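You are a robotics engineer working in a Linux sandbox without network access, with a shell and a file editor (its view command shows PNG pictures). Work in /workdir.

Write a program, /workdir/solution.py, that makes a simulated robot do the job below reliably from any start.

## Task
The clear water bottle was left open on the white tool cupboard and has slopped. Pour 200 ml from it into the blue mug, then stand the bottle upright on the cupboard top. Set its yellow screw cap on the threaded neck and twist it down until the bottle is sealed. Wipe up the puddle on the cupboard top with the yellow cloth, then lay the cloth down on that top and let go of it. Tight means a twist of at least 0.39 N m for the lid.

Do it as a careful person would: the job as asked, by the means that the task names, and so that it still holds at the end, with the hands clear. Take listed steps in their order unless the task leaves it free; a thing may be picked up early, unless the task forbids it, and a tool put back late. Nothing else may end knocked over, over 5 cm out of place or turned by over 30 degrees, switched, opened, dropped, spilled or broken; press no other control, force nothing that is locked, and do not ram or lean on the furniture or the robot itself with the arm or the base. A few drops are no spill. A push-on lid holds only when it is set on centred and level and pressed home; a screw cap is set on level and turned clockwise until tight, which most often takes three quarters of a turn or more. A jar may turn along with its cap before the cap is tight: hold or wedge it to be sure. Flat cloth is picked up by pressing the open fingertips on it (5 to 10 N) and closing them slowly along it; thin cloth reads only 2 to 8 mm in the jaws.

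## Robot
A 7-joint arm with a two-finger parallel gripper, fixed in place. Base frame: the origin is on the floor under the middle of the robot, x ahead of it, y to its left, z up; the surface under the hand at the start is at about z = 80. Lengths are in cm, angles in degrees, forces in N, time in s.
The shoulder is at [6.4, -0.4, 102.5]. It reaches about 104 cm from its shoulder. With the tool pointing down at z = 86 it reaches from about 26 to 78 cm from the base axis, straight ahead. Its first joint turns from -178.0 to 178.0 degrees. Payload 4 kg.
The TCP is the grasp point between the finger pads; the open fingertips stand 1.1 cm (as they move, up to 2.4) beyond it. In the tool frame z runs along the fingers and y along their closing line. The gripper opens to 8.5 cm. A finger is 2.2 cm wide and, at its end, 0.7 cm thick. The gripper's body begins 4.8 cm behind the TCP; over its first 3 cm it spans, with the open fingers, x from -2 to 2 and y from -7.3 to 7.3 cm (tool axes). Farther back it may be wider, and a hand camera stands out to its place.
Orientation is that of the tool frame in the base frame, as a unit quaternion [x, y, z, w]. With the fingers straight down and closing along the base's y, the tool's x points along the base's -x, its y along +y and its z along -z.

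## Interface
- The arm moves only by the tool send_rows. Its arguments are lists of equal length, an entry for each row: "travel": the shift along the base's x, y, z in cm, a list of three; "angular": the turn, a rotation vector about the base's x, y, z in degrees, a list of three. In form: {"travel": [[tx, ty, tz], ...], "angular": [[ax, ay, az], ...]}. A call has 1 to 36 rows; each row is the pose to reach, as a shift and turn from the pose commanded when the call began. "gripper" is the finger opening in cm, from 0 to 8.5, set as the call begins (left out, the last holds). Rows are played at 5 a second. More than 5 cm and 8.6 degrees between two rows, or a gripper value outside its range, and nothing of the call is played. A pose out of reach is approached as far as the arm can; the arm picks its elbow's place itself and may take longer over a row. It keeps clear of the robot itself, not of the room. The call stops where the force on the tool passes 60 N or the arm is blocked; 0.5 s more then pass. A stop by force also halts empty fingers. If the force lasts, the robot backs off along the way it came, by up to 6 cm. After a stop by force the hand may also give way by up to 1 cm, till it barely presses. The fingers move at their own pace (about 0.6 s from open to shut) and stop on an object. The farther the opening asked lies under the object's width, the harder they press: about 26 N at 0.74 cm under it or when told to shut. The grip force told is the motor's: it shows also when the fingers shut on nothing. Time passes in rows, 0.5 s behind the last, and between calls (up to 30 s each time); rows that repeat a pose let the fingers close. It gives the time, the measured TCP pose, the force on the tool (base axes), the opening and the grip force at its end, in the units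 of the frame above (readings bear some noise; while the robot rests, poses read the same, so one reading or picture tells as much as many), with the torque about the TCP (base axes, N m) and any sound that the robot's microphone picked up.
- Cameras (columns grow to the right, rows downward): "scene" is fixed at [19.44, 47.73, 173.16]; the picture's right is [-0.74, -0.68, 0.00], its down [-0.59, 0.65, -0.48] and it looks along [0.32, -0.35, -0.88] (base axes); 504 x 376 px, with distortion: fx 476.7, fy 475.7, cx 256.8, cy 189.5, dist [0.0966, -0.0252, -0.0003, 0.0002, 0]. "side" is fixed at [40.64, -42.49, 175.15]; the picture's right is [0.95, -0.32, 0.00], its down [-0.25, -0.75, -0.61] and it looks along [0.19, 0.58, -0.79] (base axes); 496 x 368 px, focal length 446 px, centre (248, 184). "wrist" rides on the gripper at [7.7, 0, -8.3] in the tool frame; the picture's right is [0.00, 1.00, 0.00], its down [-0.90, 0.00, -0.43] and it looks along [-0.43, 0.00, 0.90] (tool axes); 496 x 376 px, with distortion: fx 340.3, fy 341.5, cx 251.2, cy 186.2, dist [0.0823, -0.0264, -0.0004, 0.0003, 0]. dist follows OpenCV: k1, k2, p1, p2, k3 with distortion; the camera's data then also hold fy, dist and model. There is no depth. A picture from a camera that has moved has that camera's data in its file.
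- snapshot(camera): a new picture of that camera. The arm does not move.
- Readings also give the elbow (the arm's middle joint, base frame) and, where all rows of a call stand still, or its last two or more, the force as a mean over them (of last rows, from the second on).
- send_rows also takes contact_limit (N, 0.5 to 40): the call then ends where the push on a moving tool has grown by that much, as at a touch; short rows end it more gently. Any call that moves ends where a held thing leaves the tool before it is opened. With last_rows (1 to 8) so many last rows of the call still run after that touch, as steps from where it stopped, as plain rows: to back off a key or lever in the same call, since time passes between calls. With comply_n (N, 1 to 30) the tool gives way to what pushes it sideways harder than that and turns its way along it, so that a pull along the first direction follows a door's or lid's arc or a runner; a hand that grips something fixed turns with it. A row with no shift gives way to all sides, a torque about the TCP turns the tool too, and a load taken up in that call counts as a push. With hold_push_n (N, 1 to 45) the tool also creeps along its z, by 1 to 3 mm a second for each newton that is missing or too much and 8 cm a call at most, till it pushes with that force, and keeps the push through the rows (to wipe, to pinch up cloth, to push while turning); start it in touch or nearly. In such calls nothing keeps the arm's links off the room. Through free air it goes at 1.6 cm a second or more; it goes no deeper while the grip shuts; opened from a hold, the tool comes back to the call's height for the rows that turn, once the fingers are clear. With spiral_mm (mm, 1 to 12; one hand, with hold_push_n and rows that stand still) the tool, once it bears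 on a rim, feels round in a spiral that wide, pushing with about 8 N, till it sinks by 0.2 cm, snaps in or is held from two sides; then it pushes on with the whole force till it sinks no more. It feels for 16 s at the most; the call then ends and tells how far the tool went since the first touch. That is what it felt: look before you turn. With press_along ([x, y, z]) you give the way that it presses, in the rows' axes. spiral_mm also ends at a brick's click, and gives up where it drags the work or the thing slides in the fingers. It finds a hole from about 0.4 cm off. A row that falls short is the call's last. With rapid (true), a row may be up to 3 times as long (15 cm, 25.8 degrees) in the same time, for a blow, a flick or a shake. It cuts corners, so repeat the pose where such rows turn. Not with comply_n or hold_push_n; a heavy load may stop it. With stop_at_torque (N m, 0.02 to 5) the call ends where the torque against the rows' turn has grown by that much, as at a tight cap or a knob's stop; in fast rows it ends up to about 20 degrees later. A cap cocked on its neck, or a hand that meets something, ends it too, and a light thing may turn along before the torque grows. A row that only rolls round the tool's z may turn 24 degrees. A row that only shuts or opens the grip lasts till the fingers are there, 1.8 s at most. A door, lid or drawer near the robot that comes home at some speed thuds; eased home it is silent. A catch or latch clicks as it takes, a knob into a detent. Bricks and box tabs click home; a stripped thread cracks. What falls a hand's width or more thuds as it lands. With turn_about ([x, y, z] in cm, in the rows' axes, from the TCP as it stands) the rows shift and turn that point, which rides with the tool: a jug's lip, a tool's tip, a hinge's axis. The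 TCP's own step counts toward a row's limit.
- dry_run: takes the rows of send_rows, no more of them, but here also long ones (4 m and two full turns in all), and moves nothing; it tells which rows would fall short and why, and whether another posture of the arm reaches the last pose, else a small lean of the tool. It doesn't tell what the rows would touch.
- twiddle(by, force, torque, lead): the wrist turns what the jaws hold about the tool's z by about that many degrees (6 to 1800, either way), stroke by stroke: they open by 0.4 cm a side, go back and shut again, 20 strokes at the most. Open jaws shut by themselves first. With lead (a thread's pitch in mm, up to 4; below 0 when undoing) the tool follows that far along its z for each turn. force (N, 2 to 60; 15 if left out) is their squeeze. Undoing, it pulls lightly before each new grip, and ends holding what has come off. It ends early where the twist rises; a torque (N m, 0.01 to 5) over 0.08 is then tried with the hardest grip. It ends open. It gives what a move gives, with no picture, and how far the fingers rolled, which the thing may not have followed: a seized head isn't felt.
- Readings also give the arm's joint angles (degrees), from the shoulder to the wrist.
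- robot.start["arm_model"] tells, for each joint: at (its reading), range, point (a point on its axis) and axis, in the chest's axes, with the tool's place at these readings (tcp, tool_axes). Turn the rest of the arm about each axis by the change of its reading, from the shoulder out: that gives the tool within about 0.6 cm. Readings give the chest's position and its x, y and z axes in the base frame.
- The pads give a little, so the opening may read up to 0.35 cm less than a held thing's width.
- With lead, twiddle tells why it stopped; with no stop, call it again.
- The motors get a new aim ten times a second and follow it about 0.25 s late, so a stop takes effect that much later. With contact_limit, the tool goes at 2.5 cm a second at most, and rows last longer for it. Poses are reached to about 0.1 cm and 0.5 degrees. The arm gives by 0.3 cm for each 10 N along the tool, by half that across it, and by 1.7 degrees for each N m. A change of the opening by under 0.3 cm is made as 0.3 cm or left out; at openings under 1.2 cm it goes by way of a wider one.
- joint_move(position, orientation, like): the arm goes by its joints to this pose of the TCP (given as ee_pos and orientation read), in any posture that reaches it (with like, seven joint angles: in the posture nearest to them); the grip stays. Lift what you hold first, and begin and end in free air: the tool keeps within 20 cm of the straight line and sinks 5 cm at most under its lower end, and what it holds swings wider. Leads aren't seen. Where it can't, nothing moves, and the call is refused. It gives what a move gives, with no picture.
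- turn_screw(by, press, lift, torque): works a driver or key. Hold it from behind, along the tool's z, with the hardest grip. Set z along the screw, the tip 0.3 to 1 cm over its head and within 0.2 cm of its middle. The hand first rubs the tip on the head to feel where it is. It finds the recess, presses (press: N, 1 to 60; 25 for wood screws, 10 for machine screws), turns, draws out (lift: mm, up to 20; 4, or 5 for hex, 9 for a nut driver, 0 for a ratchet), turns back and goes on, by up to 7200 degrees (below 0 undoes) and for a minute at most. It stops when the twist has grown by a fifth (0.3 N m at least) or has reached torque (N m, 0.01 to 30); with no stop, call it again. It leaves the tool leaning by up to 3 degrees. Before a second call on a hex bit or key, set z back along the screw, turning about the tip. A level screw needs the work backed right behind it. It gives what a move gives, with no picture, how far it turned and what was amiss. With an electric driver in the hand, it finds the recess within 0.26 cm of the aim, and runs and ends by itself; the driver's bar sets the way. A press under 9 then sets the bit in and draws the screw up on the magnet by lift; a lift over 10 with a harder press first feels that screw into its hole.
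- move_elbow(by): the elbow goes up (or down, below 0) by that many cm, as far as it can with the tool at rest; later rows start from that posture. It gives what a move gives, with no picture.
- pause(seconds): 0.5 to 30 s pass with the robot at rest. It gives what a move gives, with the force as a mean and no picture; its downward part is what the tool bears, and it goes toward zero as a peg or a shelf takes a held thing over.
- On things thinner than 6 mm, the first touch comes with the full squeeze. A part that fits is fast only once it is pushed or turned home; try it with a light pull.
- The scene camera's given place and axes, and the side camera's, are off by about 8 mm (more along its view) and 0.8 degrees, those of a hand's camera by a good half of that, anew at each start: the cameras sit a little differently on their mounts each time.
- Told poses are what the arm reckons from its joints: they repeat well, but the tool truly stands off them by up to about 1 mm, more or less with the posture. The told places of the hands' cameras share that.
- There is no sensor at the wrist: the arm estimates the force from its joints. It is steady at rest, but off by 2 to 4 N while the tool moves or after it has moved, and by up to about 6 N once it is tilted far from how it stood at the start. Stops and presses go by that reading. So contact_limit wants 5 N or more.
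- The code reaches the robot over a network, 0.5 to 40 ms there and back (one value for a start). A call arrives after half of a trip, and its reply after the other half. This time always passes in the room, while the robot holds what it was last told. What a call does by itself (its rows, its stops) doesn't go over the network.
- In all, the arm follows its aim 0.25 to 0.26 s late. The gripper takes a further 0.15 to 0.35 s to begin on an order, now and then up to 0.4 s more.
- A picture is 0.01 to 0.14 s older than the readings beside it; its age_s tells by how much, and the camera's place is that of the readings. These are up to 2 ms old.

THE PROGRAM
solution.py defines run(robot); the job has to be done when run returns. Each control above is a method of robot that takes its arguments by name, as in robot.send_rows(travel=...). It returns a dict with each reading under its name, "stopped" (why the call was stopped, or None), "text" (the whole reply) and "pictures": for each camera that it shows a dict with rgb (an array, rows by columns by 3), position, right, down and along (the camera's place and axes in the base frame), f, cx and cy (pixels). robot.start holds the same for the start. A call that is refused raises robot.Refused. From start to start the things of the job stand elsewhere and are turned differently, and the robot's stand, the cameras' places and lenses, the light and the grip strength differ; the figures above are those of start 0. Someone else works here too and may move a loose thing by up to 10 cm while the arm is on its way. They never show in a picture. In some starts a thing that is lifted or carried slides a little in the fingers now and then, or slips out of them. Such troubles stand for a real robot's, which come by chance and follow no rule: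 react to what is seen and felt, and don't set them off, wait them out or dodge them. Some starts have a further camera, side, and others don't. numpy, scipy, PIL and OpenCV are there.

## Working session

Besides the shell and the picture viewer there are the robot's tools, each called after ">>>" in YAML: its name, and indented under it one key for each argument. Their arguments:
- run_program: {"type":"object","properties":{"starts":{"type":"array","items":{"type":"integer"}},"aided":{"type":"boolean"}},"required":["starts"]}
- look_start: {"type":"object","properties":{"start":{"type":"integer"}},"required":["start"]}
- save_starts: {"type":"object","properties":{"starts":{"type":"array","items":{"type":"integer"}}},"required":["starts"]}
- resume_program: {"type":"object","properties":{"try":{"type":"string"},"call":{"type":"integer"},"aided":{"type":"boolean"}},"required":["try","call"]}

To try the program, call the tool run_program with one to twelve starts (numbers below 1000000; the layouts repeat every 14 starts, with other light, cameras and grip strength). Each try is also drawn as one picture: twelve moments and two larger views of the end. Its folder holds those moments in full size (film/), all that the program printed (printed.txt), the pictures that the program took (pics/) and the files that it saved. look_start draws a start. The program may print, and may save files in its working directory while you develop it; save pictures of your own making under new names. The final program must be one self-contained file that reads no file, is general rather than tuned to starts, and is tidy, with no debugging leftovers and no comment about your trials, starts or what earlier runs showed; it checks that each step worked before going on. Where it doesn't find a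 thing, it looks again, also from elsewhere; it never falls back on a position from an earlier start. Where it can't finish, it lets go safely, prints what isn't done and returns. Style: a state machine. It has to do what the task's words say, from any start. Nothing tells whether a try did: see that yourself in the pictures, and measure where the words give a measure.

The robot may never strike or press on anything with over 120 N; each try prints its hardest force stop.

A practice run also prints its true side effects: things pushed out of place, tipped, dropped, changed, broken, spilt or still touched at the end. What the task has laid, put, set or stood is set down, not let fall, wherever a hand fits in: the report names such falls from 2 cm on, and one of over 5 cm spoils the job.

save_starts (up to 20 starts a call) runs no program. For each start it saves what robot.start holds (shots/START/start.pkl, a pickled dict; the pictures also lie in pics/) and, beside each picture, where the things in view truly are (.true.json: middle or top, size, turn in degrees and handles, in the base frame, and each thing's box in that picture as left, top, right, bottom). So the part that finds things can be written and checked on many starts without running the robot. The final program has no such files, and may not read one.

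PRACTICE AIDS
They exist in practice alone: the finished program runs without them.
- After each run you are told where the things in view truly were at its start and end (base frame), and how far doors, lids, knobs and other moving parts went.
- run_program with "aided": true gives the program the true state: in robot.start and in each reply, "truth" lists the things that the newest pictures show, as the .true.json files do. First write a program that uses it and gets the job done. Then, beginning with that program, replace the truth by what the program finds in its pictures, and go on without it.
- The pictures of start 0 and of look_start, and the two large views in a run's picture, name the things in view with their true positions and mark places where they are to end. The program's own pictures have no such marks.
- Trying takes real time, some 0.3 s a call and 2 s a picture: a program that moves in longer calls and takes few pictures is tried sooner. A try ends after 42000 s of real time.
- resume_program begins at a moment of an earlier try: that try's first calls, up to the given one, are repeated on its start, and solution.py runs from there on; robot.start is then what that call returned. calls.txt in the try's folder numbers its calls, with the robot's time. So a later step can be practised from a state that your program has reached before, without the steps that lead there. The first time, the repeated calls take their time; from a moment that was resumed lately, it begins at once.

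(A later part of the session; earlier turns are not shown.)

>>> run_program:
  starts: [3010,3011,3012,3013,3014,3015,3016]
  aided: false

```text
start 3010: the program ran to its end; ended at 644 s after 403 calls; force stops 0; side effects: spilled 166 ml or g; something was spilt; picture: runs/074_start3010/film.png
truly, at the start (base frame, cm): water bottle middle [65.1, 31.9, 90.6], turned 70.0 degrees; mug middle [52.3, 46.0, 84.7], turned -53.0 degrees; tool cupboard top top [64.8, 11.0, 80.0], turned -45.0 degrees; microfibre cloth middle [42.5, 23.0, 80.3], its own corners [[58.9, 22.7, 80.5], [43.4, 38.9, 80.3], [27.0, 23.4, 80.4], [42.4, 7.2, 80.3]], 100% lying open; top left parts cabinet drawer middle [72.5, 18.2, 103.4], slid to 0.0 (shut 0.0, open 12.5); lid middle [58.7, 10.6, 80.6], turned 135.0 degrees
truly, at the end (base frame, cm): water bottle middle [62.6, 28.6, 90.7], turned -151.0 degrees; mug middle [52.3, 46.0, 84.7], turned -53.0 degrees; tool cupboard top top [64.8, 11.0, 80.0], turned -45.0 degrees; microfibre cloth middle [41.9, 22.7, 82.1], its own corners [[46.0, 23.5, 80.3], [41.5, 31.1, 80.3], [37.8, 28.9, 80.4], [40.7, 17.9, 80.2]], 27% lying open; top left parts cabinet drawer middle [72.5, 18.2, 103.4], slid to 0.0 (shut 0.0, open 12.5); lid middle [62.6, 28.6, 101.0], turned -1.0 degrees; middle left parts cabinet drawer middle [72.5, 18.2, 93.7], slid to 0.0 (shut 0.0, open 12.5); top second parts cabinet drawer middle [79.4, 11.3, 103.4], slid to 0.0 (shut 0.0, open 12.5); washer middle [78.6, 8.8, 91.0], turned -110.0 degrees; middle second parts cabinet drawer middle [79.4, 11.3, 93.7], slid to 0.0 (shut 0.0, open 12.5); nut middle [71.7, 15.6, 81.6], turned -110.0 degrees; bottom left parts cabinet drawer middle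 [72.5, 18.2, 84.0], slid to 0.0 (shut 0.0, open 12.5); masking tape middle [72.8, -12.0, 81.2], turned 135.0 degrees; bottom second parts cabinet drawer middle [79.4, 11.3, 84.0], slid to 0.0 (shut 0.0, open 12.5); washer middle [78.6, 8.8, 81.3], turned -110.0 degrees; top third parts cabinet drawer middle [86.2, 4.4, 103.4], slid to 0.0 (shut 0.0, open 12.5)
truly, parts that move: top left parts cabinet drawer slides from 0 (shut) to 125 (open) mm: 0 at the start, 0 to 0 on the way, 0 at the end; top second parts cabinet drawer slides from 0 (shut) to 125 (open) mm: 0 at the start, 0 to 0 on the way, 0 at the end; middle left parts cabinet drawer slides from 0 (shut) to 125 (open) mm: 0 at the start, 0 to 0 on the way, 0 at the end; middle second parts cabinet drawer slides from 0 (shut) to 125 (open) mm: 0 at the start, 0 to 0 on the way, 0 at the end; top third parts cabinet drawer slides from 0 (shut) to 125 (open) mm: 0 at the start, 0 to 0 on the way, 0 at the end; bottom left parts cabinet drawer slides from 0 (shut) to 125 (open) mm: 0 at the start, 0 to 0 on the way, 0 at the end; middle third parts cabinet drawer slides from 0 (shut) to 125 (open) mm: 0 at the start, 0 to 0 on the way, 0 at the end; bottom second parts cabinet drawer slides from 0 (shut) to 125 (open) mm: 0 at the start, 0 to 0 on the way, 0 at the end
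The mug holds 158 ml.
The cap took a twist of 0.67 N m.
Not done: pour the water.

start 3011: the program ran to its end; ended at 418 s after 228 calls; force stops 0; side effects: none; picture: runs/074_start3011/film.png
truly, at the start (base frame, cm): water bottle middle [65.7, 32.0, 90.6], turned -65.0 degrees; mug middle [52.6, 42.4, 84.7], turned 0.0 degrees; tool cupboard top top [64.8, 11.0, 80.0], turned -45.0 degrees; microfibre cloth middle [42.5, 23.0, 80.3], its own corners [[58.9, 22.7, 80.5], [43.4, 38.9, 80.3], [27.0, 23.4, 80.4], [42.4, 7.2, 80.3]], 100% lying open
truly, at the end (base frame, cm): water bottle middle [63.0, 29.3, 90.6], turned 98.0 degrees; mug middle [52.6, 42.4, 84.7], turned 0.0 degrees; tool cupboard top top [64.8, 11.0, 80.0], turned -45.0 degrees; microfibre cloth middle [40.9, 21.9, 81.4], its own corners [[45.4, 22.0, 80.3], [33.5, 22.7, 80.3], [30.3, 22.0, 80.4], [40.0, 18.8, 80.3]], 35% lying open; top left parts cabinet drawer middle [72.5, 18.2, 103.4], slid to 0.0 (shut 0.0, open 12.5); middle left parts cabinet drawer middle [72.5, 18.2, 93.7], slid to 0.0 (shut 0.0, open 12.5); lid middle [63.0, 29.3, 101.0], turned 3.0 degrees; top second parts cabinet drawer middle [79.4, 11.3, 103.4], slid to 0.0 (shut 0.0, open 12.5); middle second parts cabinet drawer middle [79.4, 11.3, 93.7], slid to 0.0 (shut 0.0, open 12.5); nut middle [71.7, 15.6, 81.6], turned -110.0 degrees; bottom left parts cabinet drawer middle [72.5, 18.2, 84.0], slid to 0.0 (shut 0.0, open 12.5); masking tape middle [72.8, -12.0, 81.2], turned 135.0 degrees; bottom second parts cabinet drawer middle [79.4, 11.3, 84.0], slid to 0.0 (shut 0.0, open 12.5); washer middle [78.6, 8.8, 81.3], turned -110.0 degrees; top third parts cabinet drawer middle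 [86.2, 4.4, 103.4], slid to 0.0 (shut 0.0, open 12.5); middle third parts cabinet drawer middle [86.2, 4.4, 93.7], slid to 0.0 (shut 0.0, open 12.5)
truly, parts that move: top left parts cabinet drawer slides from 0 (shut) to 125 (open) mm: 0 at the start, 0 to 0 on the way, 0 at the end; middle left parts cabinet drawer slides from 0 (shut) to 125 (open) mm: 0 at the start, 0 to 0 on the way, 0 at the end; top second parts cabinet drawer slides from 0 (shut) to 125 (open) mm: 0 at the start, 0 to 0 on the way, 0 at the end; middle second parts cabinet drawer slides from 0 (shut) to 125 (open) mm: 0 at the start, 0 to 0 on the way, 0 at the end; top third parts cabinet drawer slides from 0 (shut) to 125 (open) mm: 0 at the start, 0 to 0 on the way, 0 at the end; bottom left parts cabinet drawer slides from 0 (shut) to 125 (open) mm: 0 at the start, 0 to 0 on the way, 0 at the end; middle third parts cabinet drawer slides from 0 (shut) to 125 (open) mm: 0 at the start, 0 to 0 on the way, 0 at the end; bottom second parts cabinet drawer slides from 0 (shut) to 125 (open) mm: 0 at the start, 0 to 0 on the way, 0 at the end
The mug holds 195 ml.
The cap took a twist of 0.58 N m.
The job is done.

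start 3012: the program ran to its end; ended at 497 s after 299 calls; force stops 0; side effects: none; picture: runs/074_start3012/film.png
truly, at the start (base frame, cm): water bottle middle [88.0, 18.0, 90.6], turned 70.0 degrees; mug middle [73.5, 34.3, 84.7], turned -71.0 degrees; tool cupboard top top [86.0, 4.0, 80.0], turned -45.0 degrees; microfibre cloth middle [63.7, 15.9, 80.3], its own corners [[80.1, 15.7, 80.5], [64.6, 31.9, 80.3], [48.2, 16.3, 80.4], [63.6, 0.1, 80.3]], 100% lying open
truly, at the end (base frame, cm): water bottle middle [84.0, 22.9, 90.6], turned -26.0 degrees; mug middle [73.5, 34.3, 84.7], turned -71.0 degrees; tool cupboard top top [86.0, 4.0, 80.0], turned -45.0 degrees; microfibre cloth middle [60.9, 15.6, 82.0], its own corners [[68.5, 13.0, 80.4], [62.0, 20.1, 80.4], [55.4, 20.1, 80.3], [56.9, 9.1, 80.8]], 33% lying open; masking tape middle [94.0, -19.1, 81.2], turned 135.0 degrees; top left parts cabinet drawer middle [93.7, 11.1, 103.4], slid to 0.0 (shut 0.0, open 12.5); middle left parts cabinet drawer middle [93.7, 11.1, 93.7], slid to 0.0 (shut 0.0, open 12.5); top second parts cabinet drawer middle [100.6, 4.2, 103.4], slid to 0.0 (shut 0.0, open 12.5); middle second parts cabinet drawer middle [100.6, 4.2, 93.7], slid to 0.0 (shut 0.0, open 12.5); nut middle [92.9, 8.6, 81.6], turned -110.0 degrees; lid middle [84.0, 22.9, 101.0], turned 115.0 degrees; bottom left parts cabinet drawer middle [93.7, 11.1, 84.0], slid to 0.0 (shut 0.0, open 12.5); top third parts cabinet drawer middle [107.5, -2.6, 103.4], slid to 0.0 (shut 0.0, open 12.5); washer middle [99.8, 1.7, 81.3], turned -110.0 degrees; bottom second parts cabinet drawer middle [100.6, 4.2, 84.0], slid to 0.0 (shut 0.0, open 12.5); middle third parts cabinet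 drawer middle [107.5, -2.6, 93.7], slid to 0.0 (shut 0.0, open 12.5)
truly, parts that move: top left parts cabinet drawer slides from 0 (shut) to 125 (open) mm: 0 at the start, 0 to 0 on the way, 0 at the end; middle left parts cabinet drawer slides from 0 (shut) to 125 (open) mm: 0 at the start, 0 to 0 on the way, 0 at the end; top second parts cabinet drawer slides from 0 (shut) to 125 (open) mm: 0 at the start, 0 to 0 on the way, 0 at the end; middle second parts cabinet drawer slides from 0 (shut) to 125 (open) mm: 0 at the start, 0 to 0 on the way, 0 at the end; bottom left parts cabinet drawer slides from 0 (shut) to 125 (open) mm: 0 at the start, 0 to 0 on the way, 0 at the end; top third parts cabinet drawer slides from 0 (shut) to 125 (open) mm: 0 at the start, 0 to 0 on the way, 0 at the end; bottom second parts cabinet drawer slides from 0 (shut) to 125 (open) mm: 0 at the start, 0 to 0 on the way, 0 at the end; middle third parts cabinet drawer slides from 0 (shut) to 125 (open) mm: 0 at the start, 0 to 0 on the way, 0 at the end
The mug holds 199 ml.
The cap took a twist of 0.59 N m.
The job is done.

start 3013: the program ran to its end; ended at 416 s after 234 calls; force stops 0; side effects: none; picture: runs/074_start3013/film.png
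truly, at the start (base frame, cm): water bottle middle [60.6, 31.2, 90.6], turned -95.0 degrees; mug middle [47.4, 46.4, 84.7], turned -9.0 degrees; tool cupboard top top [61.2, 14.6, 80.0], turned -45.0 degrees; microfibre cloth middle [39.0, 26.5, 80.3], its own corners [[55.3, 26.3, 80.5], [39.9, 42.5, 80.3], [23.4, 26.9, 80.4], [38.9, 10.7, 80.3]], 100% lying open; top left parts cabinet drawer middle [69.0, 21.7, 103.4], slid to 0.0 (shut 0.0, open 12.5); top second parts cabinet drawer middle [75.9, 14.8, 103.4], slid to 0.0 (shut 0.0, open 12.5)
truly, at the end (base frame, cm): water bottle middle [59.9, 31.7, 90.6], turned 89.0 degrees; mug middle [47.4, 46.4, 84.7], turned -9.0 degrees; tool cupboard top top [61.2, 14.6, 80.0], turned -45.0 degrees; microfibre cloth middle [38.4, 26.1, 81.7], its own corners [[44.3, 24.4, 80.4], [35.1, 30.7, 80.3], [27.9, 29.1, 80.4], [37.4, 19.3, 80.7]], 35% lying open; top left parts cabinet drawer middle [69.0, 21.7, 103.4], slid to 0.0 (shut 0.0, open 12.5); lid middle [59.9, 31.7, 101.0], turned 19.0 degrees; middle left parts cabinet drawer middle [69.0, 21.7, 93.7], slid to 0.0 (shut 0.0, open 12.5); top second parts cabinet drawer middle [75.9, 14.8, 103.4], slid to 0.0 (shut 0.0, open 12.5); washer middle [75.0, 12.3, 91.0], turned -110.0 degrees; middle second parts cabinet drawer middle [75.9, 14.8, 93.7], slid to 0.0 (shut 0.0, open 12.5); nut middle [68.2, 19.2, 81.6], turned -110.0 degrees; bottom left parts cabinet drawer middle [69.0, 21.7, 84.0], slid to 0.0 (shut 0.0, open 12.5); masking tape middle [69.3, -8.5, 81.2], turned 135.0 degrees; bottom second parts cabinet drawer middle [75.9, 14.8, 84.0], slid to 0.0 (shut 0.0, open 12.5); washer middle [75.0, 12.3, 81.3], turned -110.0 degrees; top third parts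 cabinet drawer middle [82.7, 8.0, 103.4], slid to 0.0 (shut 0.0, open 12.5)
truly, parts that move: top left parts cabinet drawer slides from 0 (shut) to 125 (open) mm: 0 at the start, 0 to 0 on the way, 0 at the end; top second parts cabinet drawer slides from 0 (shut) to 125 (open) mm: 0 at the start, 0 to 0 on the way, 0 at the end; middle left parts cabinet drawer slides from 0 (shut) to 125 (open) mm: 0 at the start, 0 to 0 on the way, 0 at the end; middle second parts cabinet drawer slides from 0 (shut) to 125 (open) mm: 0 at the start, 0 to 0 on the way, 0 at the end; top third parts cabinet drawer slides from 0 (shut) to 125 (open) mm: 0 at the start, 0 to 0 on the way, 0 at the end; bottom left parts cabinet drawer slides from 0 (shut) to 125 (open) mm: 0 at the start, 0 to 0 on the way, 0 at the end; middle third parts cabinet drawer slides from 0 (shut) to 125 (open) mm: 0 at the start, 0 to 0 on the way, 0 at the end; bottom second parts cabinet drawer slides from 0 (shut) to 125 (open) mm: 0 at the start, 0 to 0 on the way, 0 at the end
The mug holds 199 ml.
The cap took a twist of 0.64 N m.
The job is done.

start 3014: the program ran to its end; ended at 593 s after 345 calls; force stops 0; side effects: mug was pushed out of place; picture: runs/074_start3014/film.png
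truly, at the start (base frame, cm): water bottle middle [57.6, 32.0, 90.6], turned 70.0 degrees; mug middle [44.0, 38.8, 84.7], turned 140.0 degrees; tool cupboard top top [61.2, 7.5, 80.0], turned -45.0 degrees; microfibre cloth middle [39.0, 19.4, 80.3], its own corners [[55.3, 19.2, 80.5], [39.9, 35.4, 80.3], [23.4, 19.9, 80.4], [38.9, 3.7, 80.3]], 100% lying open; top left parts cabinet drawer middle [69.0, 14.6, 103.4], slid to 0.0 (shut 0.0, open 12.5); top second parts cabinet drawer middle [75.9, 7.8, 103.4], slid to 0.0 (shut 0.0, open 12.5); middle left parts cabinet drawer middle [69.0, 14.6, 93.7], slid to 0.0 (shut 0.0, open 12.5); nut middle [68.2, 12.1, 91.3], turned -110.0 degrees; lid middle [55.2, 7.1, 80.6], turned 135.0 degrees; middle second parts cabinet drawer middle [75.9, 7.8, 93.7], slid to 0.0 (shut 0.0, open 12.5); washer middle [75.0, 5.2, 91.0], turned -110.0 degrees; top third parts cabinet drawer middle [82.7, 0.9, 103.4], slid to 0.0 (shut 0.0, open 12.5); bottom left parts cabinet drawer middle [69.0, 14.6, 84.0], slid to 0.0 (shut 0.0, open 12.5); nut middle [68.2, 12.1, 81.6], turned -110.0 degrees
truly, at the end (base frame, cm): water bottle middle [59.4, 25.3, 90.6], turned -106.0 degrees; mug middle [41.8, 44.1, 84.7], turned 100.0 degrees; tool cupboard top top [61.2, 7.5, 80.0], turned -45.0 degrees; microfibre cloth middle [39.2, 19.5, 82.0], its own corners [[42.0, 20.8, 80.3], [37.9, 27.7, 80.3], [36.5, 25.4, 80.5], [37.4, 13.7, 80.3]], 28% lying open; top left parts cabinet drawer middle [69.0, 14.6, 103.4], slid to 0.0 (shut 0.0, open 12.5); lid middle [59.4, 25.3, 101.0], turned -7.0 degrees; middle left parts cabinet drawer middle [69.0, 14.6, 93.7], slid to 0.0 (shut 0.0, open 12.5); top second parts cabinet drawer middle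 [75.9, 7.8, 103.4], slid to 0.0 (shut 0.0, open 12.5); washer middle [75.0, 5.2, 91.0], turned -110.0 degrees; middle second parts cabinet drawer middle [75.9, 7.8, 93.7], slid to 0.0 (shut 0.0, open 12.5); bottom left parts cabinet drawer middle [69.0, 14.6, 84.0], slid to 0.0 (shut 0.0, open 12.5); nut middle [68.2, 12.1, 81.6], turned -110.0 degrees; bottom second parts cabinet drawer middle [75.9, 7.8, 84.0], slid to 0.0 (shut 0.0, open 12.5); washer middle [75.0, 5.2, 81.3], turned -110.0 degrees; masking tape middle [69.3, -15.6, 81.2], turned 135.0 degrees; top third parts cabinet drawer middle [82.7, 0.9, 103.4], slid to 0.0 (shut 0.0, open 12.5)
truly, parts that move: top left parts cabinet drawer slides from 0 (shut) to 125 (open) mm: 0 at the start, 0 to 0 on the way, 0 at the end; top second parts cabinet drawer slides from 0 (shut) to 125 (open) mm: 0 at the start, 0 to 0 on the way, 0 at the end; middle left parts cabinet drawer slides from 0 (shut) to 125 (open) mm: 0 at the start, 0 to 0 on the way, 0 at the end; middle second parts cabinet drawer slides from 0 (shut) to 125 (open) mm: 0 at the start, 0 to 0 on the way, 0 at the end; top third parts cabinet drawer slides from 0 (shut) to 125 (open) mm: 0 at the start, 0 to 0 on the way, 0 at the end; bottom left parts cabinet drawer slides from 0 (shut) to 125 (open) mm: 0 at the start, 0 to 0 on the way, 0 at the end; middle third parts cabinet drawer slides from 0 (shut) to 125 (open) mm: 0 at the start, 0 to 0 on the way, 0 at the end; bottom second parts cabinet drawer slides from 0 (shut) to 125 (open) mm: 0 at the start, 0 to 0 on the way, 0 at the end
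The mug holds 0 ml.
The cap took a twist of 0.61 N m.
Not done: pour the water.

start 3015: the program ran to its end; ended at 429 s after 236 calls; force stops 0; side effects: none; picture: runs/074_start3015/film.png
truly, at the start (base frame, cm): water bottle middle [59.0, 33.6, 90.6], turned 63.0 degrees; mug middle [51.3, 46.3, 84.7], turned -18.0 degrees; tool cupboard top top [64.8, 11.0, 80.0], turned -45.0 degrees; microfibre cloth middle [42.5, 23.0, 80.3], its own corners [[58.9, 22.7, 80.5], [43.4, 38.9, 80.3], [27.0, 23.4, 80.4], [42.4, 7.2, 80.3]], 100% lying open; top left parts cabinet drawer middle [72.5, 18.2, 103.4], slid to 0.0 (shut 0.0, open 12.5)
truly, at the end (base frame, cm): water bottle middle [62.9, 29.3, 90.6], turned -105.0 degrees; mug middle [51.3, 46.3, 84.7], turned -18.0 degrees; tool cupboard top top [64.8, 11.0, 80.0], turned -45.0 degrees; microfibre cloth middle [40.3, 20.7, 81.7], its own corners [[44.4, 22.0, 80.3], [35.2, 24.1, 80.3], [31.0, 25.4, 80.5], [37.9, 17.3, 80.3]], 35% lying open; top left parts cabinet drawer middle [72.5, 18.2, 103.4], slid to 0.0 (shut 0.0, open 12.5); middle left parts cabinet drawer middle [72.5, 18.2, 93.7], slid to 0.0 (shut 0.0, open 12.5); lid middle [62.9, 29.3, 101.0], turned 23.0 degrees; top second parts cabinet drawer middle [79.4, 11.3, 103.4], slid to 0.0 (shut 0.0, open 12.5); washer middle [78.6, 8.8, 91.0], turned -110.0 degrees; middle second parts cabinet drawer middle [79.4, 11.3, 93.7], slid to 0.0 (shut 0.0, open 12.5); nut middle [71.7, 15.6, 81.6], turned -110.0 degrees; bottom left parts cabinet drawer middle [72.5, 18.2, 84.0], slid to 0.0 (shut 0.0, open 12.5); masking tape middle [72.8, -12.0, 81.2], turned 135.0 degrees; bottom second parts cabinet drawer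 middle [79.4, 11.3, 84.0], slid to 0.0 (shut 0.0, open 12.5); washer middle [78.6, 8.8, 81.3], turned -110.0 degrees; top third parts cabinet drawer middle [86.2, 4.4, 103.4], slid to 0.0 (shut 0.0, open 12.5)
truly, parts that move: top left parts cabinet drawer slides from 0 (shut) to 125 (open) mm: 0 at the start, 0 to 0 on the way, 0 at the end; middle left parts cabinet drawer slides from 0 (shut) to 125 (open) mm: 0 at the start, 0 to 0 on the way, 0 at the end; top second parts cabinet drawer slides from 0 (shut) to 125 (open) mm: 0 at the start, 0 to 0 on the way, 0 at the end; middle second parts cabinet drawer slides from 0 (shut) to 125 (open) mm: 0 at the start, 0 to 0 on the way, 0 at the end; top third parts cabinet drawer slides from 0 (shut) to 125 (open) mm: 0 at the start, 0 to 0 on the way, 0 at the end; bottom left parts cabinet drawer slides from 0 (shut) to 125 (open) mm: 0 at the start, 0 to 0 on the way, 0 at the end; middle third parts cabinet drawer slides from 0 (shut) to 125 (open) mm: 0 at the start, 0 to 0 on the way, 0 at the end; bottom second parts cabinet drawer slides from 0 (shut) to 125 (open) mm: 0 at the start, 0 to 0 on the way, 0 at the end
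The mug holds 203 ml.
The cap took a twist of 0.68 N m.
The job is done.

start 3016: the program ran to its end; ended at 503 s after 275 calls; force stops 0; side effects: none; picture: runs/074_start3016/film.png
truly, at the start (base frame, cm): water bottle middle [61.9, 21.5, 90.6], turned 62.0 degrees; mug middle [53.3, 30.9, 84.7], turned -69.0 degrees; tool cupboard top top [64.8, 4.0, 80.0], turned -45.0 degrees; microfibre cloth middle [42.5, 15.9, 80.3], its own corners [[58.9, 15.7, 80.5], [43.4, 31.9, 80.3], [27.0, 16.3, 80.4], [42.4, 0.1, 80.3]], 100% lying open; top left parts cabinet drawer middle [72.5, 11.1, 103.4], slid to 0.0 (shut 0.0, open 12.5); middle left parts cabinet drawer middle [72.5, 11.1, 93.7], slid to 0.0 (shut 0.0, open 12.5); lid middle [58.7, 3.5, 80.6], turned 135.0 degrees; top second parts cabinet drawer middle [79.4, 4.2, 103.4], slid to 0.0 (shut 0.0, open 12.5); bottom left parts cabinet drawer middle [72.5, 11.1, 84.0], slid to 0.0 (shut 0.0, open 12.5)
truly, at the end (base frame, cm): water bottle middle [63.5, 21.3, 90.6], turned -110.0 degrees; mug middle [53.3, 30.9, 84.7], turned -69.0 degrees; tool cupboard top top [64.8, 4.0, 80.0], turned -45.0 degrees; microfibre cloth middle [39.6, 14.6, 82.0], its own corners [[44.8, 13.4, 80.3], [35.1, 17.1, 80.3], [29.8, 18.2, 80.3], [39.9, 8.6, 80.5]], 31% lying open; top left parts cabinet drawer middle [72.5, 11.1, 103.4], slid to 0.0 (shut 0.0, open 12.5); masking tape middle [72.8, -19.1, 81.2], turned 135.0 degrees; middle left parts cabinet drawer middle [72.5, 11.1, 93.7], slid to 0.0 (shut 0.0, open 12.5); top second parts cabinet drawer middle [79.4, 4.2, 103.4], slid to 0.0 (shut 0.0, open 12.5); middle second parts cabinet drawer middle [79.4, 4.2, 93.7], slid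 to 0.0 (shut 0.0, open 12.5); lid middle [63.5, 21.3, 101.0], turned 10.0 degrees; nut middle [71.7, 8.6, 81.6], turned -110.0 degrees; bottom left parts cabinet drawer middle [72.5, 11.1, 84.0], slid to 0.0 (shut 0.0, open 12.5); top third parts cabinet drawer middle [86.2, -2.6, 103.4], slid to 0.0 (shut 0.0, open 12.5); washer middle [78.6, 1.7, 81.3], turned -110.0 degrees; bottom second parts cabinet drawer middle [79.4, 4.2, 84.0], slid to 0.0 (shut 0.0, open 12.5); middle third parts cabinet drawer middle [86.2, -2.6, 93.7], slid to 0.0 (shut 0.0, open 12.5)
truly, parts that move: top left parts cabinet drawer slides from 0 (shut) to 125 (open) mm: 0 at the start, 0 to 0 on the way, 0 at the end; middle left parts cabinet drawer slides from 0 (shut) to 125 (open) mm: 0 at the start, 0 to 0 on the way, 0 at the end; top second parts cabinet drawer slides from 0 (shut) to 125 (open) mm: 0 at the start, 0 to 0 on the way, 0 at the end; bottom left parts cabinet drawer slides from 0 (shut) to 125 (open) mm: 0 at the start, 0 to 0 on the way, 0 at the end; middle second parts cabinet drawer slides from 0 (shut) to 125 (open) mm: 0 at the start, 0 to 0 on the way, 0 at the end; top third parts cabinet drawer slides from 0 (shut) to 125 (open) mm: 0 at the start, 0 to 0 on the way, 0 at the end; bottom second parts cabinet drawer slides from 0 (shut) to 125 (open) mm: 0 at the start, 0 to 0 on the way, 0 at the end; middle third parts cabinet drawer slides from 0 (shut) to 125 (open) mm: 0 at the start, 0 to 0 on the way, 0 at the end
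The mug holds 202 ml.
The cap took a twist of 0.62 N m.
The job is done.
```

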